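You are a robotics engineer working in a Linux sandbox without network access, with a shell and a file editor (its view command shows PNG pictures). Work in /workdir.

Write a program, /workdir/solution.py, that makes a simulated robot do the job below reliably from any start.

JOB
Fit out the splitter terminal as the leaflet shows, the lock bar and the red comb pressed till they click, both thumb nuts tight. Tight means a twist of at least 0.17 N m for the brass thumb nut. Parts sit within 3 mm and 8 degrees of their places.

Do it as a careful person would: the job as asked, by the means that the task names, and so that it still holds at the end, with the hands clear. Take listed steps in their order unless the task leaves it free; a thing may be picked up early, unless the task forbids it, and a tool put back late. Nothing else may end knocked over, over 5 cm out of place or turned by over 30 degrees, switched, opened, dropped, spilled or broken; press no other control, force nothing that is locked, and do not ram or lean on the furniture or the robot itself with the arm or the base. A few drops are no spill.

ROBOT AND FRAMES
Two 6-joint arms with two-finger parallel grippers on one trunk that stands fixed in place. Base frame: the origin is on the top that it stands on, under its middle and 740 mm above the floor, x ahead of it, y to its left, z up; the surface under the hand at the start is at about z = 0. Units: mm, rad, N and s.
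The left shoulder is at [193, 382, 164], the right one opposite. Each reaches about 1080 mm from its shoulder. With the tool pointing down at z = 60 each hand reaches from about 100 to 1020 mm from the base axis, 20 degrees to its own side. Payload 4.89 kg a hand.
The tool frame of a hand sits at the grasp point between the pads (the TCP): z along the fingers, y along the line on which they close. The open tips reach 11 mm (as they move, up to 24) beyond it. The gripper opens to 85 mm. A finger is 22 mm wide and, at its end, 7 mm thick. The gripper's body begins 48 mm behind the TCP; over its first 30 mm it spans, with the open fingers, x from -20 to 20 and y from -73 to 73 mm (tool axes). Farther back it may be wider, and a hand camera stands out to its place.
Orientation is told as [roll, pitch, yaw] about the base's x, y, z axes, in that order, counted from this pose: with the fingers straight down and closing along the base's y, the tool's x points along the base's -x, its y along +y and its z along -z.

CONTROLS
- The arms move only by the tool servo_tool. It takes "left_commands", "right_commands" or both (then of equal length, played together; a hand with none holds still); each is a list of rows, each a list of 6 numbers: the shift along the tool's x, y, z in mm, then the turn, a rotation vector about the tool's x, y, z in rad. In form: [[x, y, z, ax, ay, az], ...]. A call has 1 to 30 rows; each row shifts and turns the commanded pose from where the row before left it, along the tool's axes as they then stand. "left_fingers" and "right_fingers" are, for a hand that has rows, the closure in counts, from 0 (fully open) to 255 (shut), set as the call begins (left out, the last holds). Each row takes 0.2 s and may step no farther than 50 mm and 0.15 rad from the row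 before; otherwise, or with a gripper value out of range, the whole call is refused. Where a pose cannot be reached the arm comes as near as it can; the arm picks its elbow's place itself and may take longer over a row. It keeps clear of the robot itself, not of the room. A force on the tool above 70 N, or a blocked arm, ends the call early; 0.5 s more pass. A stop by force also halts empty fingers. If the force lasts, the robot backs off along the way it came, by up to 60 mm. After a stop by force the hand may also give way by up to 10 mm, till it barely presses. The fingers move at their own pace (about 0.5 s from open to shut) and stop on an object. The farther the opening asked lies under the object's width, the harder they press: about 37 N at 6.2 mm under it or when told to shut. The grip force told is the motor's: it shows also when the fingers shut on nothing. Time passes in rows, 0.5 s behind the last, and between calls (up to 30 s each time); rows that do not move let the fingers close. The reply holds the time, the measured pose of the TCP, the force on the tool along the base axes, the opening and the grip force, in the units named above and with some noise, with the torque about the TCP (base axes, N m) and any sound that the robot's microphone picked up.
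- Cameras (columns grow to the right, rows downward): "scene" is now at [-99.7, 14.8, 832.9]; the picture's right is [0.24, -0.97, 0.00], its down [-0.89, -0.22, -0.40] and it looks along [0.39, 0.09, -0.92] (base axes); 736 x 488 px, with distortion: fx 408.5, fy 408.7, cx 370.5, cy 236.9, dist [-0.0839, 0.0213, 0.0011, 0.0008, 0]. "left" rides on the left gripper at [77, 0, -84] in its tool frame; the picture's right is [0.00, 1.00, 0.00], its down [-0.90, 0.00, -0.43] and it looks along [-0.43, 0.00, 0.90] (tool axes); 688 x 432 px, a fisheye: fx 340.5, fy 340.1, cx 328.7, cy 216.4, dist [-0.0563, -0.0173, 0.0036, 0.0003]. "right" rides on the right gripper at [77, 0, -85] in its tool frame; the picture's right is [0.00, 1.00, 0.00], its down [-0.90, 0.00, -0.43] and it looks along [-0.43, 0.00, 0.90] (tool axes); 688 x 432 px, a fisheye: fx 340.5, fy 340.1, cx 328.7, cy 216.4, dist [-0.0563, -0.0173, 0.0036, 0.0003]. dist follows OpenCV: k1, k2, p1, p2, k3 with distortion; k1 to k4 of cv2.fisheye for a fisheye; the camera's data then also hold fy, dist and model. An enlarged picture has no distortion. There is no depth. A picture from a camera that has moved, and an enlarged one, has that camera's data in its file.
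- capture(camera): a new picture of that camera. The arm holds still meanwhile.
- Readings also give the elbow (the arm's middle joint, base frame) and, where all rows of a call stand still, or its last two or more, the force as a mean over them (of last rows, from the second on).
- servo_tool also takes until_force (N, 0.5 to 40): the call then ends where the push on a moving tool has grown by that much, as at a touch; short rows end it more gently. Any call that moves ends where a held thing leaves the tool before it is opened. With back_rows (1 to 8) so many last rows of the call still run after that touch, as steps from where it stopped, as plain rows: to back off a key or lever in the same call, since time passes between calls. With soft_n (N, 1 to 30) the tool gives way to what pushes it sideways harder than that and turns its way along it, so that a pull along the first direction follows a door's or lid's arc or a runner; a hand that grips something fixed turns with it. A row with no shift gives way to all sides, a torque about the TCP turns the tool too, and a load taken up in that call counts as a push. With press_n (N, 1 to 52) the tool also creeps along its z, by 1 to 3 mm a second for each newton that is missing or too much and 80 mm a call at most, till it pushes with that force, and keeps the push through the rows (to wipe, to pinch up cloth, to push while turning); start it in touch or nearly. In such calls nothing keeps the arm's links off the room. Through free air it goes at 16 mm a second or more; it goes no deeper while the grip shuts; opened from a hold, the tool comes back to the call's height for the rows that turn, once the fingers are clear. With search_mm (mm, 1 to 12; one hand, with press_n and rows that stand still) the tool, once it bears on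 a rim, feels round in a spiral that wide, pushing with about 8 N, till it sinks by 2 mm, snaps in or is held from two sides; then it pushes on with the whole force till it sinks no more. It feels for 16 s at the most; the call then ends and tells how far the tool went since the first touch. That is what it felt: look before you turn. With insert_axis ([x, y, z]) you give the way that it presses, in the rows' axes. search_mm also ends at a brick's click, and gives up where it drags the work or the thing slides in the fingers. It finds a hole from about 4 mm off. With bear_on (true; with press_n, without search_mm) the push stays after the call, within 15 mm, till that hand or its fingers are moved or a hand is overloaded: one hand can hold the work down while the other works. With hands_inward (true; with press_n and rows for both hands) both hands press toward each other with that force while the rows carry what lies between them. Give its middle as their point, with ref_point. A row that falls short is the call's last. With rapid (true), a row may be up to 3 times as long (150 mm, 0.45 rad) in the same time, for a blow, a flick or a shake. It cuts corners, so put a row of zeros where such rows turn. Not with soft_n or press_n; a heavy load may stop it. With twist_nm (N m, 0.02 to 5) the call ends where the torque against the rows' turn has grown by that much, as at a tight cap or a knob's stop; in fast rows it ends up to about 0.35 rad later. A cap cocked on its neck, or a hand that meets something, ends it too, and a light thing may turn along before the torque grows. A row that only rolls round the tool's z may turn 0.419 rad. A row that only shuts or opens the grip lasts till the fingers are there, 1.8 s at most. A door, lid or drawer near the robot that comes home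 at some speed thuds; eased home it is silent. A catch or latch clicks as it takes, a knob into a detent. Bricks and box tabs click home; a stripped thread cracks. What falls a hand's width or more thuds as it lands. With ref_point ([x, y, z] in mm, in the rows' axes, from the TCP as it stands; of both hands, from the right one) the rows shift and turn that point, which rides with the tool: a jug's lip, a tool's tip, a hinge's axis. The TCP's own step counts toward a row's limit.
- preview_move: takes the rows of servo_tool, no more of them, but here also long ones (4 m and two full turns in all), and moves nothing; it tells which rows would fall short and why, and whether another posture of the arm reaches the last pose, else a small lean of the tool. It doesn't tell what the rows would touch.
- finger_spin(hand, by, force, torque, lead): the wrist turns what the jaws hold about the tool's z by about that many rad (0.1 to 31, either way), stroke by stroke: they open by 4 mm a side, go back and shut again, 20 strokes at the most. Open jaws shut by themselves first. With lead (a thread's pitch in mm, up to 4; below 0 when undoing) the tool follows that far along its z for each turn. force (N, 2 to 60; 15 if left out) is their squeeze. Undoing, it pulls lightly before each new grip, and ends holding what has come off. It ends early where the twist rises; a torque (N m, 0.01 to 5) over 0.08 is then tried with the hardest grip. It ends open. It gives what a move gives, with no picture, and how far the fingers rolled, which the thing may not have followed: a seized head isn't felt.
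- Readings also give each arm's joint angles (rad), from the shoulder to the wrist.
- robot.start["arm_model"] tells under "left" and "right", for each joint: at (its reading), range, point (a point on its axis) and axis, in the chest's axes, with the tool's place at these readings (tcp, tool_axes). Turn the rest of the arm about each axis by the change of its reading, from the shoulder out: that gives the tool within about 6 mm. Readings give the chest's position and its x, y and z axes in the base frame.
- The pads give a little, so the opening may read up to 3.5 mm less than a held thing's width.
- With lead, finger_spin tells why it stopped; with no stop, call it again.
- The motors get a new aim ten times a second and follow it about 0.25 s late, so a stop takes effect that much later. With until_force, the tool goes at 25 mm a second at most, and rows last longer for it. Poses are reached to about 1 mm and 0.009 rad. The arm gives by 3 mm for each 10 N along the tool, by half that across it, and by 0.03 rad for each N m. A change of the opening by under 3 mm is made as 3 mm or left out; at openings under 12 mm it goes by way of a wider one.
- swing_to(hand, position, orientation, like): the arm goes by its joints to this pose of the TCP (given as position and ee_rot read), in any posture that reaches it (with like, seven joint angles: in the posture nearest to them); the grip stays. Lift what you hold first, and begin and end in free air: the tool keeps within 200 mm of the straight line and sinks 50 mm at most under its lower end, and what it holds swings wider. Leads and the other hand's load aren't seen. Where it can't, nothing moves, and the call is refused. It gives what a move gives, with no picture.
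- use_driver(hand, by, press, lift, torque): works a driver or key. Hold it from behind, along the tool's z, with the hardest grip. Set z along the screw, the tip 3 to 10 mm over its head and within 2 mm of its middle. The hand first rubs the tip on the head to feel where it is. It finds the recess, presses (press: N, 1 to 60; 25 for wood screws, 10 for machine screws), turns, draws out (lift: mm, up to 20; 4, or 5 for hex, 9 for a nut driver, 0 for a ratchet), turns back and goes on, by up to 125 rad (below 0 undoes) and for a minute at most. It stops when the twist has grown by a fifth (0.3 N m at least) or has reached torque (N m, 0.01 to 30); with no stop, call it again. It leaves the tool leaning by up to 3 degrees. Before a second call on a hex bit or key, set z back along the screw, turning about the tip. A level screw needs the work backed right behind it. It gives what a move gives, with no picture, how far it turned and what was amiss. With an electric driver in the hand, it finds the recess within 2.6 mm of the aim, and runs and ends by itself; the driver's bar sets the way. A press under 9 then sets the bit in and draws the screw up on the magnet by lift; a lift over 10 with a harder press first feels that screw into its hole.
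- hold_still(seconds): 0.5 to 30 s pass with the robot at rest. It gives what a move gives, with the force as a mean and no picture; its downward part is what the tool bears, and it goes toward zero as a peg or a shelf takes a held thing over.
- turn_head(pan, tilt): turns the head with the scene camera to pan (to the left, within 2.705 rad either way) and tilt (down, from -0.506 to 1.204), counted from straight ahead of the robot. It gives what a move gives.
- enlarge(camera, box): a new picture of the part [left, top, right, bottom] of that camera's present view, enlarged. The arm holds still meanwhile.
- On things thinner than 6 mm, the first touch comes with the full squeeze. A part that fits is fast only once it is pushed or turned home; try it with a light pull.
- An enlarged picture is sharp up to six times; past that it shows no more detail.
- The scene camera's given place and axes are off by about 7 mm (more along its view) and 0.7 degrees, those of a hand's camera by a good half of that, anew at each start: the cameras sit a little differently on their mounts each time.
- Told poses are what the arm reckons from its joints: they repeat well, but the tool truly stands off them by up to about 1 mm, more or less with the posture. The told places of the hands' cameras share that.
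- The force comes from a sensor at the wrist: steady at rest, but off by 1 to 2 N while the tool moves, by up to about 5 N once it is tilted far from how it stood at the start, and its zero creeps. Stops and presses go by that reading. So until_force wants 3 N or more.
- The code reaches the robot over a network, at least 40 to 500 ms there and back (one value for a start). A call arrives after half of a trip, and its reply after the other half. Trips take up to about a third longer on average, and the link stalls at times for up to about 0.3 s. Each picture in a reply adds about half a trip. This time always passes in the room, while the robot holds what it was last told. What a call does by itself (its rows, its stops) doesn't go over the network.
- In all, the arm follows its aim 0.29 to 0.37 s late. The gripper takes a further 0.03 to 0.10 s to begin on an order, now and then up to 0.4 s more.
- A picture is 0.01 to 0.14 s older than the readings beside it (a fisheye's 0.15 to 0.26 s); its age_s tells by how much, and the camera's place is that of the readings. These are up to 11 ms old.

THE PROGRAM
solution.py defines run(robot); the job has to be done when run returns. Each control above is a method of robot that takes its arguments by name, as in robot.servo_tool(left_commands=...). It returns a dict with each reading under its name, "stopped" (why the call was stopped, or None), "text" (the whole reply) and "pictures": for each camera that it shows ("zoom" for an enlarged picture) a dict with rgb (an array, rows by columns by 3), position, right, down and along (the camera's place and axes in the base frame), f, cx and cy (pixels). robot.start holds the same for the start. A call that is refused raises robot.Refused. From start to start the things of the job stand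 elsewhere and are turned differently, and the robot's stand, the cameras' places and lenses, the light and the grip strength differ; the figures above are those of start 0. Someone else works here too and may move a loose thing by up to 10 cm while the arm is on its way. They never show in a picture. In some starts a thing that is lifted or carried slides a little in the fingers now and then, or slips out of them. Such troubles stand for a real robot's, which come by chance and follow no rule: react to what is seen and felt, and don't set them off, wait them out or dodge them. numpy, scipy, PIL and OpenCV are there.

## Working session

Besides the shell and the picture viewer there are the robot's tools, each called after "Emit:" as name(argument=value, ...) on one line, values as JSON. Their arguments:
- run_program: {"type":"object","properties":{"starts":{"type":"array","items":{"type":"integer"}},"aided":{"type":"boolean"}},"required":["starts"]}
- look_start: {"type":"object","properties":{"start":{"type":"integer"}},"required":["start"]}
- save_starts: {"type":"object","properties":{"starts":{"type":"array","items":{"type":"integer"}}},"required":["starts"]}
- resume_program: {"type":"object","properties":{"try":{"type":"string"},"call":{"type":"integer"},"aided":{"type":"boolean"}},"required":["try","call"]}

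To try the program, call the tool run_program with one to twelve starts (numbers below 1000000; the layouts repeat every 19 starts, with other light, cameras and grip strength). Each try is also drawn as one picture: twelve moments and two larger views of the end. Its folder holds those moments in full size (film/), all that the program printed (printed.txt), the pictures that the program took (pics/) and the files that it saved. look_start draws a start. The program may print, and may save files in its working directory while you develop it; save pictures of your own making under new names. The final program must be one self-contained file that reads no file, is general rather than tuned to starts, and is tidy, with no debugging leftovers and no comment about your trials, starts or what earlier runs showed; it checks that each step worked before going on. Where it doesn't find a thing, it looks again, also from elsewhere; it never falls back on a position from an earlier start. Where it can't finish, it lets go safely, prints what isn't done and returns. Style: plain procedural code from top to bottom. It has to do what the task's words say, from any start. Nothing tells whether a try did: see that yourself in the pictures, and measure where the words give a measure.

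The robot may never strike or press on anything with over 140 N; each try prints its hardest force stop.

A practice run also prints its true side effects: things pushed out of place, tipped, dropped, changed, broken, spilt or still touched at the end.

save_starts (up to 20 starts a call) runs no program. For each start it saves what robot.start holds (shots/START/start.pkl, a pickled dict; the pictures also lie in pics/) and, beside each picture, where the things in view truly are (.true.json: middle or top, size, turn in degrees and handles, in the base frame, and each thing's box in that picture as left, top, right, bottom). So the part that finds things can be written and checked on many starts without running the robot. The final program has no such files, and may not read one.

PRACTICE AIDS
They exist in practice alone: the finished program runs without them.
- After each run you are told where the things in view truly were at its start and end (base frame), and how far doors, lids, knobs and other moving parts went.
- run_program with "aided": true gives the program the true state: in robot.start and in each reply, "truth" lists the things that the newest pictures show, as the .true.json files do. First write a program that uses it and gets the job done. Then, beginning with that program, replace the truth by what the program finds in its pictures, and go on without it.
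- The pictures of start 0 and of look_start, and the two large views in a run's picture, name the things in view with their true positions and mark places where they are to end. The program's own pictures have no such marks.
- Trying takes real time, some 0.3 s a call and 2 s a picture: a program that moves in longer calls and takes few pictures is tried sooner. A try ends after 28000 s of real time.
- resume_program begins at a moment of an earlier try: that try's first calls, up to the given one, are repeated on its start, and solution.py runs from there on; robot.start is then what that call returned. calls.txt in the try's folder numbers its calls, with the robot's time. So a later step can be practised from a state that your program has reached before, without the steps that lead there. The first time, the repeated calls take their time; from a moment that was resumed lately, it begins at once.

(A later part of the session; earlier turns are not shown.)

```bash
cd /workdir && cat src/e_arm.py src/f_look.py
```

```text
# ---------------------------------------------------------------- the arms and the room they need

SIDES = {"left": 1, "right": -1}
STILL = [[0] * 6]


def other(hand):
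    return "left" if hand == "right" else "right"


def tool(hand):
    turn = Rotation.from_euler("xyz", now.reply[hand + "_ee_rot"]).as_rotvec()
    return pose(now.reply[hand + "_position"], turn) @ DOWN


def opening(hand):
    return now.reply[hand + "_gripper_width"]


def tip_depth(width):
    """How far the finger tips reach beyond the TCP at this opening."""
    return np.sqrt(57.1 ** 2 - (width / 2 - 4.9) ** 2) - 32


def links(hand, tcp, axis):
    """The arm's joints, elbow up, for rows of TCP positions and tool axes."""
    side = SIDES[hand]
    shoulder = np.array([60.0, 420 * side, 164]) + 0 * tcp
    wrist = tcp - 242 * axis
    x, y, _ = (wrist - shoulder).T
    heading = np.arctan2(y, x) + side * np.arcsin(134 / np.maximum(np.hypot(x, y), 134))
    ahead = np.stack([np.cos(heading), np.sin(heading), 0 * x], 1)
    inward = side * np.cross(ahead, UP)
    across = side * np.cross(axis, inward)
    fifth = unit(across)
    span = wrist + 100 * fifth - shoulder
    u, v = (span * ahead).sum(1), span[:, 2]
    bend = np.arccos(np.clip((u * u + v * v - 425 ** 2 - 392.2 ** 2) / (2 * 425 * 392.2), -1, 1))
    lift = np.arctan2(u, v) - np.arctan2(392.2 * np.sin(bend), 425 + 392.2 * np.cos(bend))
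    elbow = shoulder + 425 * (np.sin(lift)[:, None] * ahead + np.cos(lift)[:, None] * UP)
    free = ((np.hypot(x, y) > 165) & (np.abs(heading) < 2.5) & (bend > 0.3) & (bend < 2.745)
            & (lift > -1.3) & (np.linalg.norm(across, axis=1) > 0.5))
    return SimpleNamespace(shoulder=shoulder, elbow=elbow, wrist=wrist, fifth=fifth, inward=inward, free=free)


def stance_of(hand, poses):
    """Tool poses as rows of position, lean (two numbers) and the last joint's angle."""
    x, axis, tcp = poses[:, :3, 0], poses[:, :3, 2], poses[:, :3, 3]
    fifth = links(hand, tcp, axis).fifth
    spin = np.arctan2((np.cross(fifth, x) * axis).sum(1), (fifth * x).sum(1))
    return np.c_[tcp, -axis[:, :2], spin]


def poses_of(hand, stances):
    tcp, lean, spin = stances[:, :3], stances[:, 3:5], stances[:, 5:]
    axis = -np.c_[lean, np.sqrt(1 - (lean ** 2).sum(1))]
    fifth = links(hand, tcp, axis).fifth
    x = np.cos(spin) * fifth + np.sin(spin) * np.cross(axis, fifth)
    poses = np.tile(np.eye(4), (len(tcp), 1, 1))
    poses[:, :3] = np.stack([x, np.cross(axis, x), axis, tcp], 2)
    return poses


def hand_balls(width):
    """Balls (x, y, z, radius) that fill the gripper and its camera, in the tool frame."""
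    tip, y = tip_depth(width), width / 2
    finger = [(x, y + 3.5, tip - 3.5, 3.5) for x in (-8, -2.7, 2.7, 8)]
    finger += [(x, y + 6.7, tip - z, 6.7) for x in (-5, 5) for z in (12, 22, 33)]
    finger += [(0, y + 14, tip - 55, 20), (0, 40 + width / 7, width / 3 - 73, 22), (0, 46, -85, 24)]
    body = [(0, 0, -80, 38), (0, 0, -110, 42), (0, 0, -145, 42), (-40, 0, -88, 19), (-40, 0, -115, 19),
            (55, 0, -112, 20), (81, -10, -99, 25), (81, 10, -99, 25)]
    return np.vstack([finger, np.array(finger) * (1, -1, 1, 1), body])


def arm_balls(hand, poses, carried):
    """Balls that fill the arm, as its root, its middle and its end with what that carries."""
    axis, tcp = poses[:, :3, 2], poses[:, :3, 3]
    a = links(hand, tcp, axis)
    side, first = a.inward, a.wrist + 100 * a.fifth
    root = [(a.shoulder - 120 * UP, 72), (a.shoulder - 60 * UP, 62), (a.shoulder + 10 * UP, 62)]
    root += [(a.shoulder + d * side, 62) for d in (60, 110, 160)]
    root += [(a.shoulder + 138 * side + t * (a.elbow - a.shoulder), 55) for t in np.linspace(0.12, 0.88, 7)]
    middle = [(a.elbow + d * side, 60) for d in (160, 80, 7)]
    middle += [(a.elbow + 7 * side + t * (first - 134 * side - a.elbow), 44) for t in np.linspace(0.12, 1, 8)]
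    middle += [(first - d * side, 43) for d in (145, 60, 0)]
    end = [(a.wrist + 50 * a.fifth, 42), (a.wrist - 15 * axis, 44), (a.wrist + 45 * axis, 42)]
    end += [(poses[:, :3, :3] @ ball[:3] + tcp, ball[3]) for ball in carried]
    return [np.stack([np.c_[p, np.full(len(p), r)] for p, r in group], 1) for group in (root, middle, end)], a.free


def mast_balls():
    c, s = np.cos(now.pan), np.sin(now.pan)
    balls = [(0, 0, 10, 56), (0, 0, 55, 42)] + [(d * c, d * s, 92, 26) for d in (-25, 0, 27, 54)]
    balls += [(-100 * t * c, -100 * t * s, 100 + 730 * t, 28 + 50 * t) for t in np.linspace(0.04, 1, 18)]
    return np.array([balls])


def ball_gap(A, B):
    between = np.linalg.norm(A[:, :, None, :3] - B[:, None, :, :3], axis=-1)
    return (between - A[:, :, None, 3] - B[:, None, :, 3]).min((1, 2))


def block(T, x0, x1, y0, y1, z0, z1):
    """A box-shaped obstacle: the transform into its own frame and its half sizes."""
    low, high = np.array([x0, y0, z0]), np.array([x1, y1, z1])
    return inv(T @ pose((low + high) / 2)), (high - low) / 2


def block_gap(balls, blocks):
    gap = np.full(len(balls), 99.0)
    for into, half in blocks:
        out = np.abs(carry(into, balls[..., :3])) - half
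        distance = np.linalg.norm(np.maximum(out, 0), axis=-1) + np.minimum(out.max(-1), 0)
        gap = np.minimum(gap, (distance - balls[..., 3]).min(1))
    return gap


def room_left(hand, poses, carried, beside=None):
    """For each tool pose, the millimetres to spare toward the robot itself and the furniture."""
    poses = np.reshape(poses, (-1, 4, 4))
    (root, middle, end), free = arm_balls(hand, poses, carried)
    there = tool(other(hand)) if beside is None else beside
    partner = np.hstack(arm_balls(other(hand), there[None], hand_balls(85))[0])
    moving = np.hstack([root[:, 3:], middle, end])
    spare = np.min([ball_gap(end, root) - 27 + now.slack, ball_gap(moving, partner) - 27 + now.slack,
                    ball_gap(moving, mast_balls()) - 4, block_gap(moving, now.furniture) - 6,
                    block_gap(np.hstack([middle, end[:, :3]]), now.low_ground)], 0)
    return np.where(free & (np.abs(stance_of(hand, poses)[:, 5]) < 2.97), spare, -99)


# ---------------------------------------------------------------- moving

def call(control, **arguments):
    now.reply = {**now.reply, "heard": "", **getattr(now.robot, control)(**arguments)}
    now.heard |= "snap" in str(now.reply["heard"]) or "click" in str(now.reply["heard"])
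    return now.reply


def rows_through(poses):
    return [six_of(inv(A) @ B).tolist() for A, B in zip(poses, poses[1:])]


def servo(hand, rows, width=None, **options):
    """Play rows; width (mm) is the opening to ask for. Returns why the robot stopped, or None."""
    if width is not None:
        options[hand + "_fingers"] = int(np.clip(round((85.2 - width) * 3), 0, 255))
    for first in range(0, len(rows), 30):
        if call("servo_tool", **{hand + "_commands": rows[first:first + 30]}, **options)["stopped"]:
            break
    return now.reply["stopped"]


def on_grid(hand, goal, pivot=(0, 0, 0)):
    """The arm moves in whole millimetres and half degrees: the nearest such pose, for the pivot point."""
    here, notch = tool(hand), np.radians(0.5)
    turn = Rotation.from_matrix(goal[:3, :3] @ here[:3, :3].T).as_rotvec()
    T = pose(turn=np.round(turn / notch) * notch) @ here
    T[:3, 3] += carry(goal, pivot) - carry(T, pivot)
    T[:3, 3] = here[:3, 3] + np.round(T[:3, 3] - here[:3, 3])
    return T


def straight(hand, goal, step=25, rest=0, **options):
    """Go straight to the goal in rows of at most step mm, then stand for rest rows."""
    start = tool(hand)
    way = six_of(inv(start) @ goal)
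    n = int(max(np.linalg.norm(way[:3]) / step, np.linalg.norm(way[3:]) / 0.12)) + 1
    rows = rows_through([start @ twist(way * k / n) for k in range(n + 1)])
    return servo(hand, rows + STILL * rest, **options)


def path_through(hand, stances):
    """Tool poses along a chain of stances, near enough to each other to be the ends of rows."""
    path = [stances[:1]]
    for a, b in zip(stances, stances[1:]):
        poses = poses_of(hand, np.linspace(a, b, 25))
        steps = np.array([six_of(inv(A) @ B) for A, B in zip(poses, poses[1:])])
        size = np.maximum(np.linalg.norm(steps[:, :3], axis=1) / 40, np.linalg.norm(steps[:, 3:], axis=1) / 0.125)
        gone = np.r_[0, np.cumsum(size + 1e-6)]
        share = np.interp(np.linspace(0, gone[-1], int(gone[-1]) + 2)[1:], gone, np.linspace(0, 1, 25))
        path.append(a + share[:, None] * (b - a))
    return poses_of(hand, np.vstack(path))


def route(hand, goal, carried, beside=None):
    """Free poses from where the hand is to the goal, above all that lies on the bench, or None."""
    def spare(poses):
        low = block_gap(arm_balls(hand, poses, carried)[0][2], now.low_ground)
        return np.minimum(room_left(hand, poses, carried, beside), low)

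    ends = np.array([tool(hand), goal])
    first, last = stance_of(hand, ends)
    least = min(0, spare(ends).min()) - 1
    dice = np.random.default_rng(0)
    for attempt in range(250):
        shares = [(), (0.5,), (0, 1), (0.3, 0.7)][attempt and attempt % 3 + 1]
        vias = np.array([first + share * (last - first) for share in shares]).reshape(-1, 6)
        size = min(25 + 3 * attempt, 180)
        vias[:, :3] += dice.normal((0, 0, 0.6), 0.5, (len(vias), 3)) * size
        vias[:, 3:] *= dice.uniform(0.3, 1.1, (len(vias), 3)) ** (attempt > 10)
        stances = np.vstack([first, vias, last])
        if spare(poses_of(hand, stances)).min() > least:
            path = path_through(hand, stances)
            if spare(path).min() > least:
                return path
    return None


def part_balls(name):
    """Balls that fill the lowest and the highest layer of a part."""
    x, y, z = KINDS[name].size - 4
    return np.array(list(itertools.product(np.linspace(-x, x, int(x / 7) + 2), np.linspace(-y, y, int(y / 10) + 2), (4, z), [4])))


def carried_by(hand, width=None):
    """Balls that fill the hand, at its present opening or the one asked for, and its load."""
    balls = hand_balls(opening(hand) if width is None else width)
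    if now.held and now.held.hand == hand:
        load = part_balls(now.held.name)
        balls = np.vstack([balls, np.c_[carry(now.held.pose, load[:, :3]), load[:, 3]]])
    return balls


def travel(hand, goal, width=None):
    """Go to the goal by a free way. Returns whether the hand got there."""
    for _ in range(3):
        path = route(hand, goal, carried_by(hand, width))
        if path is None or servo(hand, rows_through(path), width):
            return False
        miss = six_of(inv(goal) @ tool(hand))
        if np.linalg.norm(miss[:3]) < 8 and np.linalg.norm(miss[3:]) < 0.04:
            return True
    return False


def rest_pose(hand):
    """High up, with the shoulder turned away from the work."""
    return flat(190, 170 * SIDES[hand], 620, -0.8 * SIDES[hand]) @ DOWN


def rest(hand):
    return np.linalg.norm(tool(hand)[:3, 3] - rest_pose(hand)[:3, 3]) < 15 or travel(hand, rest_pose(hand))


def turn_head(pan):
    """Turn the head, once both arms are out of its way. Returns whether it stands so."""
    if pan != now.pan and rest("left") and rest("right"):
        call("turn_head", pan=pan, tilt=1.2)
        now.pan = pan
    return pan == now.pan

# ---------------------------------------------------------------- looking

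def finger_screen(width):
    tip, y = tip_depth(width), width / 2
    return shape(both([
        box(-12, 12, y + 2, y + 8.5, tip - 40, tip + 1),
        rect(-13, 13, y + 3, y + 15, tip - 5) + rect(-20, 20, y + 1, y + 34, tip - 50) + rect(-20, 20, 0, 73, -70),
        box(-38, 21, 0, 40, -80, -48)]))


def snap(camera, place=None, corners=None):
    """A new picture: the whole one, or enlarged to the corners (points in the frame of place)."""
    if place is None:
        view = now.wide[camera] = as_view(call("capture", camera=camera)["pictures"][camera], camera)
    else:
        wide = as_view(now.wide[camera], camera)
        uv = shown(wide, place, corners)
        size = np.array(wide["rgb"].shape[1::-1])
        low = np.clip(uv.min(0), 0, size - 40)
        high = np.clip(uv.max(0), low + 40, size)
        reply = call("enlarge", camera=camera, box=[int(v) for v in (*low, *high)])
        view = as_view(reply["pictures"]["zoom"], camera)
    view["balls"] = np.vstack([mast_balls()[0, :12]] + [
        np.hstack(arm_balls(hand, tool(hand)[None], hand_balls(opening(hand)))[0][:1 if hand == camera else 3])[0]
        for hand in SIDES])
    if camera in SIDES:
        view["screens"] = [(finger_screen(opening(camera)), tool(camera))]
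    return view


def set_furniture(leaflet=None):
    """What the arms keep away from. The bench's fixtures stand at fixed places round the housing."""
    H = now.housing
    now.furniture = [block(H, 400, 1200, -900, 900, 0, 320),        # the bench opposite
                     block(H, -500, 400, 636, 1200, 0, 280),        # the neighbour's bench
                     block(H, -15, 1200, -1400, -695, -50, 830),    # the reel rack
                     block(H, 250, 345, 433, 528, 0, 84),           # the roll of labels
                     block(H, 238, 400, -565, -350, 0, 115)]        # the box of connectors
    if leaflet is None:
        now.furniture.append(block(H @ flat(125) @ LEAFLET_LEAN, 0, 315, -280, 280, -120, 0))
    else:
        now.furniture += [block(leaflet @ LEAFLET_LEAN, 0, 315, -211, 211, -10, 0),
                          block(leaflet, 5, 195, -211, 211, 0, 8), block(leaflet, 100, 195, -211, 211, 0, 170)]
    now.shell = [block(H, -115, 65, -139.5, 139.5, 0, 11), block(H, -112, 71, -58, 58, 0, 31),
                 block(H, -112, 65, -139.5, 139.5, 0, 31), block(H, -28, 28, -70, 70, 0, 55),
                 block(H, 24, 50, -163, 163, 0, 9), block(H, -86, -60, -163, 163, 0, 9)]
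    now.low_ground = [block(H, -900, 900, -900, 900, -50, 26), block(H, -118, 68, -142, 142, 0, 37),
                      block(H, -8, 8, -66, 66, 0, 58)]


def sight_housing(view, reach):
    """The housing as this picture has it, looked for within reach mm of where it is thought to be."""
    toward = unit(view["eye"][:3, 3] - now.housing[:3, 3])
    T = search(HOUSING, view, [pose(d * toward) @ now.housing for d in range(-18, 19, 6)], reach, 3)
    T = search(HOUSING, view, [pose(d * toward) @ T @ flat(yaw=a) for d in (-3, 0, 3) for a in (-0.02, 0, 0.02)], 3, 1)
    T = fit(HOUSING, view, T, (6, 6, 8, 0.015, 0.015, 0.02), (10, 7, 7, 5, 3.5, 2.5, 2))
    return T if agreement(HOUSING, view, T) > 0.5 else None


def calibrate(hand):
    """Find how the hand's camera sits on its mount, from the housing seen from several sides."""
    sights = []
    for yaw, pitch in ((-0.9, 0), (0, 0.35), (0.9, 0), (0, -0.05), (-0.5, 0.2), (0.5, 0.2)):
        goal = now.housing @ flat(-30, 0, 0, yaw - 0.5 * SIDES[hand]) @ pose((0, 0, 150), (0, pitch, 0)) @ DOWN
        if len(sights) < 4 and room_left(hand, goal, hand_balls(85))[0] > 0 and travel(hand, goal, 85):
            straight(hand, goal, rest=2)
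            view = snap(hand, now.housing, box(-115, 65, -140, 140, 0, 30))
            seen = sight_housing(view, 36)
            if seen is not None:
                sights.append((view["told"], inv(view["eye"]) @ seen))
    if len(sights) < 3:
        return False

    def misfit(x):
        H = now.housing @ twist(x[6:])
        errors = [six_of(inv(H) @ told @ twist(x[:6]) @ seen) / np.repeat((0.3, 0.002), 3) for told, seen in sights]
        return np.r_[np.ravel(errors), x[:6] / (5, 5, 8, 0.01, 0.01, 0.01), six_of(H)[2:5] / (0.4, 0.001, 0.001)]

    solved = least_squares(misfit, np.zeros(12), x_scale=np.tile(np.repeat((1, 0.003), 3), 2), loss="soft_l1")
    now.mount[hand] = twist(solved.x[:6])
    now.housing = now.housing @ twist(solved.x[6:])
    log("calibrated", hand, len(sights), solved.x[:6] * np.repeat((1, 1000), 3), six_of(now.housing) * np.repeat((1, 1000), 3), np.abs(solved.fun).max())  # DEV
    return True


def calibrate_head():
    """Find how the scene camera sits on its mount, from the housing; then find the leaflet with it."""
    snap("scene")
    view = snap("scene", now.housing, box(-120, 260, -290, 290, 0, 30))
    seen = sight_housing(view, 30)
    if seen is not None:
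        now.mount["scene"] = inv(view["told"]) @ now.housing @ inv(seen) @ view["eye"]
        set_furniture(find_leaflet(dict(view, eye=view["told"] @ now.mount["scene"])))
    return seen is not None


def set_up():
    """Find the housing, if need be from elsewhere, and calibrate the cameras. Returns whether that worked."""
    for hand in SIDES:
        straight(hand, raised(tool(hand), 370 - tool(hand)[2, 3]), 40)
    for pan in (None, 0, 0.3, -0.3):
        view = snap("scene") if pan is not None and turn_head(pan) else now.wide["scene"]
        now.housing, quality = find_housing(view)
        log("housing", quality)  # DEV
        if quality > 0.35:
            set_furniture()
            if all(rest(other(hand)) and calibrate(hand) for hand in SIDES) and turn_head(0) and calibrate_head():
                return True
    return False


def note_parts(found, least):
    """Bring the list of loose parts up to date with what was found. Returns the parts seen."""
    seen = []
    for quality, name, T in sorted(found, key=lambda part: -part[0] - KINDS[part[1]].size[0] / 500):
        if quality < 0.28 or any(covers(p.name, p.pose, T[:3, 3], 8) or covers(name, T, p.pose[:3, 3], 8) for p in seen):
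            continue
        known = [p for p in now.parts if p.name == name and covers(name, p.pose, T[:3, 3], 2)]
        if known:
            known[0].pose, known[0].quality = flattened(T), quality
            seen.append(known[0])
        elif quality > least and sum(p.name == name for p in seen) < now.wanted.count(name):
            seen.append(SimpleNamespace(name=name, pose=flattened(T), quality=quality))
            now.parts.append(seen[-1])
    return seen


def area_round(T, dx, dy):
    return T[0, 3] - dx, T[0, 3] + dx, T[1, 3] - dy, T[1, 3] + dy


def missing():
    """The kinds of which fewer parts are known than are still wanted."""
    return {name for name in now.wanted if sum(p.name == name for p in now.parts) < now.wanted.count(name)}


def survey():
    """List the loose parts from enlarged pictures of the whole bench, with both arms out of the way."""
    for hand in SIDES:
        rest(hand)
    turn_head(0)
    centres = [now.housing @ flat(x, y) for x in (-170, 160) for y in (-340, 0, 340)]
    tiles = [(snap("scene", centre, slab(190, 250, 0, 20)), area_round(centre, 200, 260)) for centre in centres]
    now.parts = []
    found = [part for view, area in tiles for part in scan(view, area, now.wanted)]
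    note_parts(found, 0.45)
    if missing():
        log("by edges", missing())  # DEV
        note_parts(found + [part for view, area in tiles for part in scan(view, area, missing(), False)], 0.38)
    for k, (view, area) in enumerate(tiles):  # DEV
        keep(view, "d%03d_tile%d" % (DBG.calls, k))  # DEV


def pictures_of(spot, count):
    """Pictures of a spot of the bench, taken by one hand from sides as far apart as there is room for."""
    goals = np.array([spot @ flat(yaw=k * np.pi / 6) @ pose(turn=(0, pitch, 0)) @ flat(25, 0, 180) @ DOWN
                      for pitch in (-0.25, 0.15, 0.55) for k in range(12)])
    rooms = {hand: room_left(hand, goals, hand_balls(85), rest_pose(other(hand))) for hand in SIDES}
    hand = max(SIDES, key=lambda hand: (rooms[hand] > 0).sum() + SIDES[hand] * spot[1, 3] / 100)
    eyes, views = (goals @ now.on_tool[hand])[:, :3, 3], []
    worth, apartness = np.minimum(rooms[hand], 20) + 50 * (goals[:, 2, 2] < -0.95), np.full(len(goals), 150.0)
    untried = rooms[hand] > 0
    while len(views) < count and untried.any() and rest(other(hand)):
        k = np.where(untried, worth + apartness, -99).argmax()
        untried[k] = False
        if travel(hand, goals[k], 85):
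            servo(hand, STILL * 2)
            views.append(snap(hand, spot, rod(0, 0, 115, 0, 30)))
            apartness = np.minimum(apartness, np.linalg.norm(eyes - eyes[k], axis=1))
            untried &= apartness > 50
    return views


def look_round(name, spot):
    """Look for a part near the spot, however it may lie, and list it as the one to take next."""
    for _ in range(2):
        views = pictures_of(spot, 3)
        if len(views) < 2:
            return
        found = scan(views[0], area_round(spot, 140, 140), now.wanted)
        note_parts(found, 1)
        note_parts([part for part in found if part[1] != name], 0.75)
        quality, T = find_fallen(name, views, spot)
        log("fallen", name, len(views), quality, (inv(now.housing) @ T)[:3, 3], "tilt", np.arccos(np.clip(T[2, 2], -1, 1)), "off", apart(T, spot))  # DEV
        for k, view in enumerate(views):  # DEV
            show("fallen%d" % k, view, [(KINDS[name].whole, T)])  # DEV
        if quality < 0.45:
            return
        if apart(T, spot) < 60:
            break
        spot = flat(*T[:2, 3])
    now.fallen = SimpleNamespace(name=name, pose=flattened(T) if lies_flat(T) else T, quality=quality)
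    now.parts = [p for p in now.parts if p.name != name or apart(p.pose, T) > 12] + [now.fallen]


def locate(name):
    """The parts of that kind to choose from. If none is known, the whole bench is gone over for one."""
    def known():
        return [now.fallen] if now.fallen else [p for p in now.parts if p.name == name]

    if now.lost is not None:
        look_round(name, now.lost)
        now.lost = None
    if not known():
        survey()
    spots = [now.housing @ flat(x, y) for x in range(-390, 300, 135) for y in range(-480, 481, 160)]
    for spot in sorted(spots, key=lambda T: apart(T, now.last_seen.get(name, flat(60)))):
        if not known():
            look_round(name, spot)
    return known()
```

```bash
cd /workdir && cat src/g_grasp.py src/h_fetch.py
```

```text
# ---------------------------------------------------------------- choosing a grip

HOVER = 64
PITCHES = (0, 0.15, -0.15, 0.3, -0.3, 0.45, -0.45, 0.6, -0.6, 0.75, -0.7, 0.9)     # below 0 the camera is low
QUARTER_TURNS = [pose(turn=turn) for turn in Rotation.create_group("O").as_rotvec()]
BENCH = block(np.eye(4), -2000, 2000, -2000, 2000, -200, 0)


def raised(T, height):
    return pose((0, 0, height)) @ T


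def hover_over(T):
    """The tool drawn back from that pose, and lifted."""
    return raised(T @ flat(z=-25), HOVER - 25)


def blocks_of(solids, T):
    """A box round each solid; round a wide cylinder, four that make an octagon."""
    blocks = []
    for solid in solids:
        low, high = np.min(solid, 0), np.max(solid, 0)
        middle, (x, y, _) = T @ flat(*(low + high)[:2] / 2), (high - low) / 2
        sides = [(k * np.pi / 4, 0.42 * x) for k in range(4)] if len(solid) > 32 and x > 7 else [(0, y)]
        blocks += [block(middle @ flat(yaw=yaw), -x, x, -y, y, low[2], high[2]) for yaw, y in sides]
    return blocks


def loose_blocks(part):
    """All loose parts but this one, as boxes."""
    others = [(p.pose, KINDS[p.name].size) for p in now.parts if p is not part]
    return [block(T, -x, x, -y, y, 0, z) for T, (x, y, z) in others]


def obstacles(part):
    """The housing, what is fitted in it and all loose parts but this one, as their true shapes."""
    things = [(step.name, now.housing @ step.pose) for step in now.done] + [(p.name, p.pose) for p in now.parts if p is not part]
    return sum([blocks_of(KINDS[name].whole.solids, T) for name, T in things], blocks_of(HOUSING.solids + HOUSING_FLOOR, now.housing))


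def as_it_lies(name, T):
    """The part as a box on its lowest side: that side's frame in the part's, and how the box is held."""
    kind = KINDS[name]
    half = kind.size * (1, 1, 0.5)
    turn = max(QUARTER_TURNS, key=lambda Q: (T @ Q)[2, 2] + 1e-4 * np.abs(Q[:3, 0]) @ half)
    if turn[2, 2] > 0.5:
        return np.eye(4), kind
    x, y, z = half @ np.abs(turn[:3, :3])
    return flat(z=half[2]) @ turn @ flat(z=-z), SimpleNamespace(
        size=(x, y, 2 * z), turns=kind.turns or turn[2, 2] > -0.5, tip=max(2.5, z - 7),
        widths=[width for width in (2 * y, 2 * x) if width < 70], shifts=(0, 0.4 * x, -0.4 * x)[:3 if x > 30 else 1])


def setting_down(name, held, width):
    """How a part that is held so (the tool in its frame) is best let go over a place on the bench: its pose,
    as upright as the hand can lean, and what it costs that it is not upright or has a way to fall."""
    k = np.abs(held[:2, 2]).argmax()
    sideways = round(held[2, 1])            # held by top and underside, it can only be tipped over
    x, _, z = -np.sign(held[k, 2]) * held[k, :3] if sideways else held[2, :3]
    pitch = np.clip(np.arctan2(x, -z), -0.7, 0.95) if not sideways else np.clip(np.arctan2(x, -z), -0.3, 0.3)
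    hand = pose(turn=(0.9 * sideways, 0, 0)) @ pose(turn=(0, pitch, 0)) @ DOWN
    T, (x, y, z) = hand @ inv(held), KINDS[name].size
    heights = carry(T, slab(x, y, 0, z))[:, 2]
    fall = max(0, heights.min() + 1 - carry(hand, slab(11, width / 2 + 7, 0, tip_depth(width)))[:, 2].min())
    T[:3, 3] = 0, 0, T[2, 3] - heights.min() + fall
    k = int(abs(T[2, 0]) > abs(T[2, 1]))
    T = flat(yaw=k * np.pi / 2 - np.arctan2(T[1, k], T[0, k])) @ T
    return T, 40 * np.arccos(np.clip(T[2, 2], -1, 1)) + (np.ptp(heights) - z) / 2 + 5 * fall + 20 * abs(sideways)


def grips(name, T):
    """The ways to hold a part that lies at T. With a plain one it can go straight into its seat."""
    (side, kind), ways = as_it_lies(name, T), []
    choices = [(0,), (0,), (14, 8)] if lies_flat(T) else [(0, 6, 11), (0, 3, 6, 10, 14), (14, 8, 5)]
    spare = 3 if kind.turns != KINDS[name].turns else max(3, kind.size[2] / 2 - 4)      # by which a pad may miss the middle
    for quarter, shift, pitch, back, lift in itertools.product(
            np.arange(0, 4, 1 if kind.turns else 0.25), kind.shifts, PITCHES, *choices[:2]):
        across, lean = int(quarter) % 2 * kind.turns, pose(turn=(0, pitch, 0)) @ DOWN
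        tip = np.array([(back - 6 * (abs(pitch) > 0.2)) * (np.sign(pitch) or 1), 0, kind.tip + lift + 11 * np.sin(abs(pitch))])
        aside, _, beyond = (kind.size[2] / 2 * UP - tip) @ lean[:3, :3]
        if across < len(kind.widths) and abs(aside) < 13 and beyond < spare:
            width = kind.widths[across]
            held = side @ flat(yaw=quarter * np.pi / 2) @ pose(tip - (shift, 0, 0)) @ lean @ flat(z=-tip_depth(width))
            plain = lies_flat(T) and not (across or pitch or shift != kind.shifts[0])
            cost = setting_down(name, held, width)[1] + 20 * (not plain) + 20 * abs(pitch) + 4 * across
            cost += abs(shift - kind.shifts[0]) / 15 + back / 2 + 2 * lift
            ways += [SimpleNamespace(tool=held, width=width, open=width + extra, plain=plain, cost=cost - extra / 3)
                     for extra in choices[2]]
    return ways


def touches(name, T):
    """The ways to set the shut fingers on top of a part, to slide it."""
    (side, kind), ways = as_it_lies(name, T), []
    for yaw, roll, pitch in itertools.product(np.arange(16) * np.pi / 8, np.arange(-3, 4) * 0.2, np.arange(-3, 5) * 0.22):
        lean = flat(yaw=yaw) @ pose(turn=(roll, pitch, 0)) @ DOWN
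        corner = np.r_[-np.sign(lean[2, :2].round(3)) * (11, 7), tip_depth(0)]
        ways.append(SimpleNamespace(tool=side @ flat(z=kind.size[2]) @ lean @ pose(-corner), width=0, open=0,
                                    plain=False, cost=(70 if lies_flat(T) else 130) + 10 * np.hypot(2 * roll, pitch)))
    return ways


def clearance(poses, balls, blocks):
    centres = balls[:, :3] @ poses[:, :3, :3].transpose(0, 2, 1) + poses[:, None, :3, 3]
    return block_gap(np.dstack([centres, np.tile(balls[:, 3], (len(poses), 1))]), blocks)


def hand_gap(poses, way, blocks):
    """The hand's room among the blocks as it comes in and shuts; none if it is too low or too level."""
    gaps = [clearance(poses @ flat(z=-back), hand_balls(width), blocks)
            for back, width in ((0, way.width), (0, way.open), (12, way.open), (25, way.open))]
    return np.where((clearance(poses, hand_balls(way.width), [BENCH]) > 0.5) & (poses[:, 2, 2] < -0.57), np.min(gaps, 0), -99)


def room_around(hand, poses, balls):
    """The arm's room at these poses, straight over them and drawn back from them."""
    return np.min([room_left(hand, at, balls, rest_pose(other(hand)))
                   for at in (poses, raised(poses, HOVER), poses @ flat(z=-25), hover_over(poses))], 0)


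def setbacks(hand, T, width):
    """What it costs that grips (or, without a width, touches) have failed there, and most of all this one."""
    return sum(12 + 30 * (grip.hand == hand and near_pose(goal, T, 30, 0.35))
               for grip, goal in now.failed if apart(goal, T) < 40 and bool(grip.width) == bool(width))


def with_room(part, ways, place, hands=SIDES):
    """The best of the ways that have room with the part at that place, with its hand; or None."""
    best, ways = None, sorted(ways, key=lambda way: way.cost)
    blocks = [b for b in obstacles(part) if block_gap(np.r_[place[:3, 3], 160 + KINDS[part.name].size[0]][None, None], [b]) < 0]
    for batch in (ways[first:first + 240] for first in range(0, len(ways), 240)):
        for opened in {(way.width, way.open) for way in batch}:
            some = [way for way in batch if (way.width, way.open) == opened and (not best or way.cost < best.cost)]
            poses = np.array([place @ way.tool for way in some])
            gaps = hand_gap(poses, some[0], blocks) if some else np.zeros(0)
            free = np.flatnonzero(gaps > (-3 if opened[0] else 1))
            for hand in hands if len(free) else ():
                reach = np.hypot(*(place[:2, 3] - (60, 420 * SIDES[hand])))
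                for k, room in zip(free, room_around(hand, poses[free], hand_balls(opened[1]))):
                    cost = some[k].cost + 12 / max(gaps[k], 1) + 25 * max(1 - gaps[k], 0)
                    cost += 30 / (abs(room) + 3) + reach / 200 + setbacks(hand, poses[k], opened[0])
                    if room > 0 and (not best or cost < best.cost):
                        best = SimpleNamespace(**{**vars(some[k]), "hand": hand, "cost": cost})
    return best


def ways_for(part):
    return grips(part.name, part.pose) + touches(part.name, part.pose)


def choose_grip(parts):
    """The part and the grip that promise most, or None. If need be, the grip counts on the head being
    turned aside or on the arm coming closer to the robot than usual."""
    options, ways, pan = [], [ways_for(part) for part in parts], now.pan
    for extra, slack, turned in ((0, 0, 0), (60, 0, 1.3), (60, 0, -1.3), (80, 8, 0), (110, 16, 0), (150, 16, 1.3), (150, 16, -1.3)):
        now.slack, now.pan = slack, turned
        for part, some in zip(parts, ways):
            least = min([option.cost for option in options], default=999)
            grip = with_room(part, [way for way in some if way.cost + extra - 10 < least], part.pose)
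            if grip:
                options.append(SimpleNamespace(part=part, grip=grip, slack=slack, pan=turned,
                                               cost=grip.cost + extra - 10 * part.quality))
    now.slack, now.pan = 0, pan
    return min(options, key=lambda option: option.cost, default=None)


def free_places(part, places, hand):
    """Those of the places (part poses) where the part would lie clear and could be gripped plainly."""
    blocks = now.shell + loose_blocks(part) + now.furniture
    places = places[clearance(places, part_balls(part.name), blocks) > (9 if lies_flat(part.pose) else 24)]
    good = np.zeros(len(places), bool)
    for way in [way for way in grips(part.name, np.eye(4)) if way.plain][::2 if KINDS[part.name].turns else 8]:
        poses, balls = places @ way.tool, hand_balls(way.open)
        good |= (clearance(poses, balls, blocks) > 6) & (room_around(hand, poses, balls) > 6 + now.slack)
    return places[good]


def staging_places(part, grip):
    """Poses in which to let go of the part on the bench so that it can be taken plainly, nearest first."""
    spread = [now.housing @ flat(x, y) for x in range(-250, 131, 12) for y in range(-450, 451, 25)]
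    spread = [T for T in spread if all(apart(T, place) > 50 for place in now.spoilt)]
    spread.sort(key=lambda T: apart(T, part.pose) + 0.5 * apart(T, now.housing))
    yaws = [yaw_of(part.pose)] + [yaw_of(now.housing) + k * np.pi / 2 for k in range(4)]
    release, balls = setting_down(part.name, grip.tool, grip.width)[0], hand_balls(grip.open)
    for first in range(0, len(spread), 40):
        places = np.array([flat(*T[:2, 3], 0, yaw) for T in spread[first:first + 40] for yaw in yaws])
        places = free_places(part, places, grip.hand) @ release
        poses = places @ grip.tool
        yield from places[(clearance(poses, balls, now.shell + loose_blocks(part)) > 4)
                          & (room_around(grip.hand, poses, balls) > 4 + now.slack)]


def sliding_places(part, touch):
    """Places to which the part can be slid in a straight line and where it can be gripped, nearest first."""
    blocks, body, ways = obstacles(part) + now.furniture, part_balls(part.name), grips(part.name, part.pose)
    least, hand, shut = min(3, clearance(part.pose[None], body, blocks)[0] - 0.5), touch.hand, hand_balls(0)
    for distance, turn in itertools.product(range(20, 180, 15), yaw_of(part.pose) + np.arange(24) * np.pi / 12):
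        line = np.array([flat(d * np.cos(turn), d * np.sin(turn)) @ part.pose for d in np.linspace(0, distance, 9)])
        poses = line @ touch.tool
        if (room_left(hand, [*poses, raised(poses[-1], HOVER)], shut, rest_pose(other(hand))).min() > 0
                and clearance(line, body, blocks).min() > least and clearance(poses, shut, blocks).min() > 1
                and all(getattr(with_room(part, ways, T), "cost", 999) < touch.cost - 20 for T in line[-3::2])):
            yield line[-1]


def next_place(part, grip):
    """Where that grip or touch is to bring the part before it is taken plainly, or None."""
    return next((staging_places if grip.width else sliding_places)(part, grip), None)

# ---------------------------------------------------------------- taking a part

def lower(hand, goal, force=6, step=3):
    """Go straight to the goal, but stop at a touch. Returns how far over the goal the tool is."""
    straight(hand, goal, step, until_force=force)
    return tool(hand)[2, 3] - goal[2, 3]


def holding():
    """Whether the part that was gripped is still between the fingers."""
    return now.held is not None and abs(opening(now.held.hand) - now.held.width + 1) < 3.5


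def let_go(hand, width, rise=HOVER):
    """Open the fingers and rise. A hand that lies on its side only eases its grip, and draws back first."""
    if abs(tool(hand)[2, 1]) > 0.4:
        servo(hand, STILL, min(width, opening(hand) + 5))
        straight(hand, tool(hand) @ flat(z=-25), 5)
    servo(hand, STILL, width)
    now.held = None
    straight(hand, raised(tool(hand), rise))


def strike_off(part):
    now.parts = [p for p in now.parts if p is not part]
    now.fallen = None


def lose(name, place):
    """A part has been let go of, or has got away, about there: it has to be looked for."""
    now.lost = now.last_seen[name] = flat(*place[:2, 3])


def give_up_on(part):
    """The part is not what or where it seemed to be."""
    strike_off(part)
    now.ghosts.append(part)
    if part.name in missing():
        now.lost = flat(*part.pose[:2, 3])


def look_closely(part, hand):
    """From over the part: is it there? Its place and those of its neighbours are corrected."""
    reach = max(KINDS[part.name].size[0] + 20, 100)
    view, area = snap(hand, part.pose, slab(reach, 100, 0, 20)), area_round(part.pose, reach + 30, reach + 30)
    T = settle(part.name, dict(view, screens=view["screens"] + [(SHELL, now.housing)]), part.pose, 8, 0.1)
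    quality = confirmed(part.name, view, T)
    seen = note_parts(scan(view, area, now.wanted) + [(quality, part.name, T)] * int(quality > 0.55), 0.7)
    show("look", view, [(KINDS[p.name], p.pose) for p in seen])  # DEV
    log("look", part.name, quality, part.quality)  # DEV
    return any(p is part for p in seen)


def close_reaches(view, T):
    reach = max(3.0, 0.8 * zoom(view, T))
    return reach, reach, 0.6 * reach, 3, 2.5


def fit_load(view, starts, radius, sigma):
    """The held part near one of these poses: how well the picture agrees, and its pose in the tool frame."""
    name, T = now.held.name, tool(now.held.hand)
    model, reaches = KINDS[name].near, close_reaches(view, T)
    sigma = (*sigma, 0.005 * KINDS[name].turns + 1e-4)
    there = fit(model, view, search(model, view, [T @ start for start in starts], radius, 0.5), sigma, reaches)
    if name == "lock bar" and radius[0] > 2:
        there = fit(model, view, along_bar(view, there, 24), sigma, reaches)
    return agreement(model, view, there, 2), inv(T) @ there


def sight_grip():
    """Measure how the part sits in the fingers while it still stands where it lay."""
    held = now.held
    x, y, z = KINDS[held.name].size
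    view = snap(held.hand, tool(held.hand) @ held.pose, slab(x + 45, y + 45, 0, z))
    quality, seen = fit_load(view, [held.pose], (6, 1.5), (2, 0.7, 0.4, 0.003, 0.003))
    log("  grip", six_of(inv(held.pose) @ seen) * np.repeat((1, 1000), 3), quality)  # DEV
    show("grip", view, [(KINDS[held.name].near, tool(held.hand) @ seen)])  # DEV
    if quality > 0.25:
        held.pose = held.gripped = seen


def take(part, grip):
    """Come down on the part, grip it and lift it. Returns whether the hand holds it."""
    hand, goal, flat_part = grip.hand, part.pose @ grip.tool, lies_flat(part.pose)
    if not straight(hand, goal @ flat(z=-25), width=grip.open, rest=1, until_force=12):
        lower(hand, on_grid(hand, goal), 8, 5)
    short = np.linalg.norm((tool(hand) - goal)[:3, 3])
    if short < 2.5:
        straight(hand, on_grid(hand, goal), rest=1)
        asked = max(0, grip.width - (7 if flat_part else 13))
        servo(hand, STILL, asked)
        held = inv(grip.tool @ twist(six_of(inv(goal) @ tool(hand)) * (1, 0, 1, 0, 1, 0)))
        if grip.plain and not KINDS[part.name].turns:
            held = held @ flat(yaw=yaw_of(grip.tool @ DOWN))
        width = grip.width if flat_part else max(opening(hand) + 1, asked + 7)
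        now.held = SimpleNamespace(name=part.name, hand=hand, pose=held, gripped=held, width=width)
        log("take", part.name, hand, grip.plain, "short", short, "width", opening(hand), now.reply[hand + "_grip_force"], force(hand))  # DEV
        if not holding():
            now.ghosts.append(part)
        elif grip.plain:
            sight_grip()
        careful = {} if flat_part else {"until_force": 25}
        if holding() and not straight(hand, raised(tool(hand), HOVER), 16, **careful) and holding():
            return True
    log("take failed", part.name, short, opening(hand), now.reply["stopped"])  # DEV
    if holding():
        lower(hand, goal, 4)
    let_go(hand, grip.open)
    return False


def put_down(place):
    """Carry the held part to that pose on the bench and let go of it as it touches. Without a place or
    a way there, it is lowered where it is. Returns whether all went as planned."""
    held, hand = now.held, now.held.hand
    there = place is not None and travel(hand, raised(place @ inv(held.gripped), HOVER))
    if holding():
        goal = place @ inv(held.gripped) if there else raised(tool(hand), -(tool(hand) @ held.gripped)[2, 3])
        short = lower(hand, raised(goal, -4), 4) - 4
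        now.spoilt += [place] * int(there and short > 5)
        there = there and abs(short) < 2.5
        log("put down", (tool(hand) @ held.pose)[:2, 3], short, there, now.reply["stopped"])  # DEV
    there = there and holding()
    if not (there and lies_flat(place)):
        lose(held.name, tool(hand) @ held.pose)
    let_go(hand, held.width + 14, HOVER if holding() else 10)
    return there


def put_aside():
    """Free the hand: a part that it still holds goes back on the bench. Either way it is looked for anew."""
    held, hand = now.held, now.held.hand
    straight(hand, raised(tool(hand), max(0, HOVER + 4 - (tool(hand) @ held.pose)[2, 3])), 10, until_force=25)
    part = SimpleNamespace(name=held.name, pose=tool(hand) @ held.pose)
    grip = SimpleNamespace(hand=hand, tool=inv(held.gripped), width=held.width, open=held.width + 14)
    put_down(next_place(part, grip) if holding() else None)
    lose(held.name, tool(hand) @ held.pose)


def slide(part, touch, place):
    """Set the shut fingers on the part and slide it to that place. Returns whether they met it."""
    hand, goal = touch.hand, part.pose @ touch.tool
    straight(hand, goal @ flat(z=-25), width=0, rest=1, until_force=12)
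    straight(hand, raised(goal, 8), rest=1, until_force=12)
    touched = abs(lower(hand, raised(goal, -5), 4, 2) - 5) < 3.5
    if touched:
        straight(hand, raised(tool(hand), -2))
        log("slide", tool(hand)[2, 3] - goal[2, 3], force(hand), part.pose[:2, 3], place[:2, 3])  # DEV
        straight(hand, place @ inv(part.pose) @ tool(hand), 5, until_force=15)
        part.pose = flat(*(tool(hand) - goal)[:2, 3]) @ part.pose
        log("slid", force(hand), now.reply["stopped"])  # DEV
    straight(hand, raised(tool(hand), HOVER))
    return touched


def come_over(part, grip):
    """Bring the hand over the part and look at it from there. Returns the grip as corrected, or None."""
    hand, before = grip.hand, part.pose
    if not (rest(other(hand)) and travel(hand, hover_over(before @ grip.tool), grip.open)):
        log("no way", part.name, now.reply["stopped"])  # DEV
        return None
    servo(hand, STILL)
    if part is now.fallen:
        return grip
    if not look_closely(part, hand):
        log("not there", part.name, before[:2, 3])  # DEV
        give_up_on(part)
        return None
    ways = [way for way in ways_for(part) if way.plain >= grip.plain and bool(way.width) == bool(grip.width)
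            and near_pose(tool(hand), hover_over(part.pose @ way.tool), 12, 0.2)]
    return with_room(part, ways, part.pose, [hand])


def fetch(part, grip):
    """One go at a part: take it, or else move it to where it can be taken plainly. Returns False at a hitch."""
    before = part.pose
    if not grip.plain and next_place(part, grip) is None:
        log("no place", part.name)  # DEV
        return False
    grip = come_over(part, grip)
    if grip is None:
        log("moved", part.name, before[:2, 3], part.pose[:2, 3])  # DEV
        return apart(before, part.pose) > 3
    place = None if grip.plain else next_place(part, grip)
    if not grip.plain and place is None:
        return False
    strike_off(part)
    worked = take(part, grip) if grip.width else slide(part, grip, place)
    if not worked or not (grip.width or lies_flat(part.pose)):
        lose(part.name, part.pose)
    elif not grip.width:
        now.parts.append(part)
    elif not grip.plain and put_down(place) and lies_flat(place):
        now.parts.append(SimpleNamespace(name=part.name, pose=flattened(place), quality=1))
    return worked


def pick_up(parts):
    """One go at the handiest of these parts. Returns whether it is now in a hand, gripped plainly."""
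    choice = choose_grip(parts)
    if choice is None:
        log("no grip", [p.pose[:3, 3] for p in parts])  # DEV
        for part in parts:
            give_up_on(part)
        return False
    goal = choice.part.pose @ choice.grip.tool
    if not choice.grip.plain or choice.pan or choice.slack: log("choice", choice.grip.hand, choice.grip.width, choice.grip.open, choice.cost, "lean", np.arccos(-goal[2, 2]), choice.pan, choice.slack)  # DEV
    now.slack = choice.slack
    if not (turn_head(choice.pan) and fetch(choice.part, choice.grip)):
        now.failed.append((choice.grip, goal))
    return now.held is not None
```

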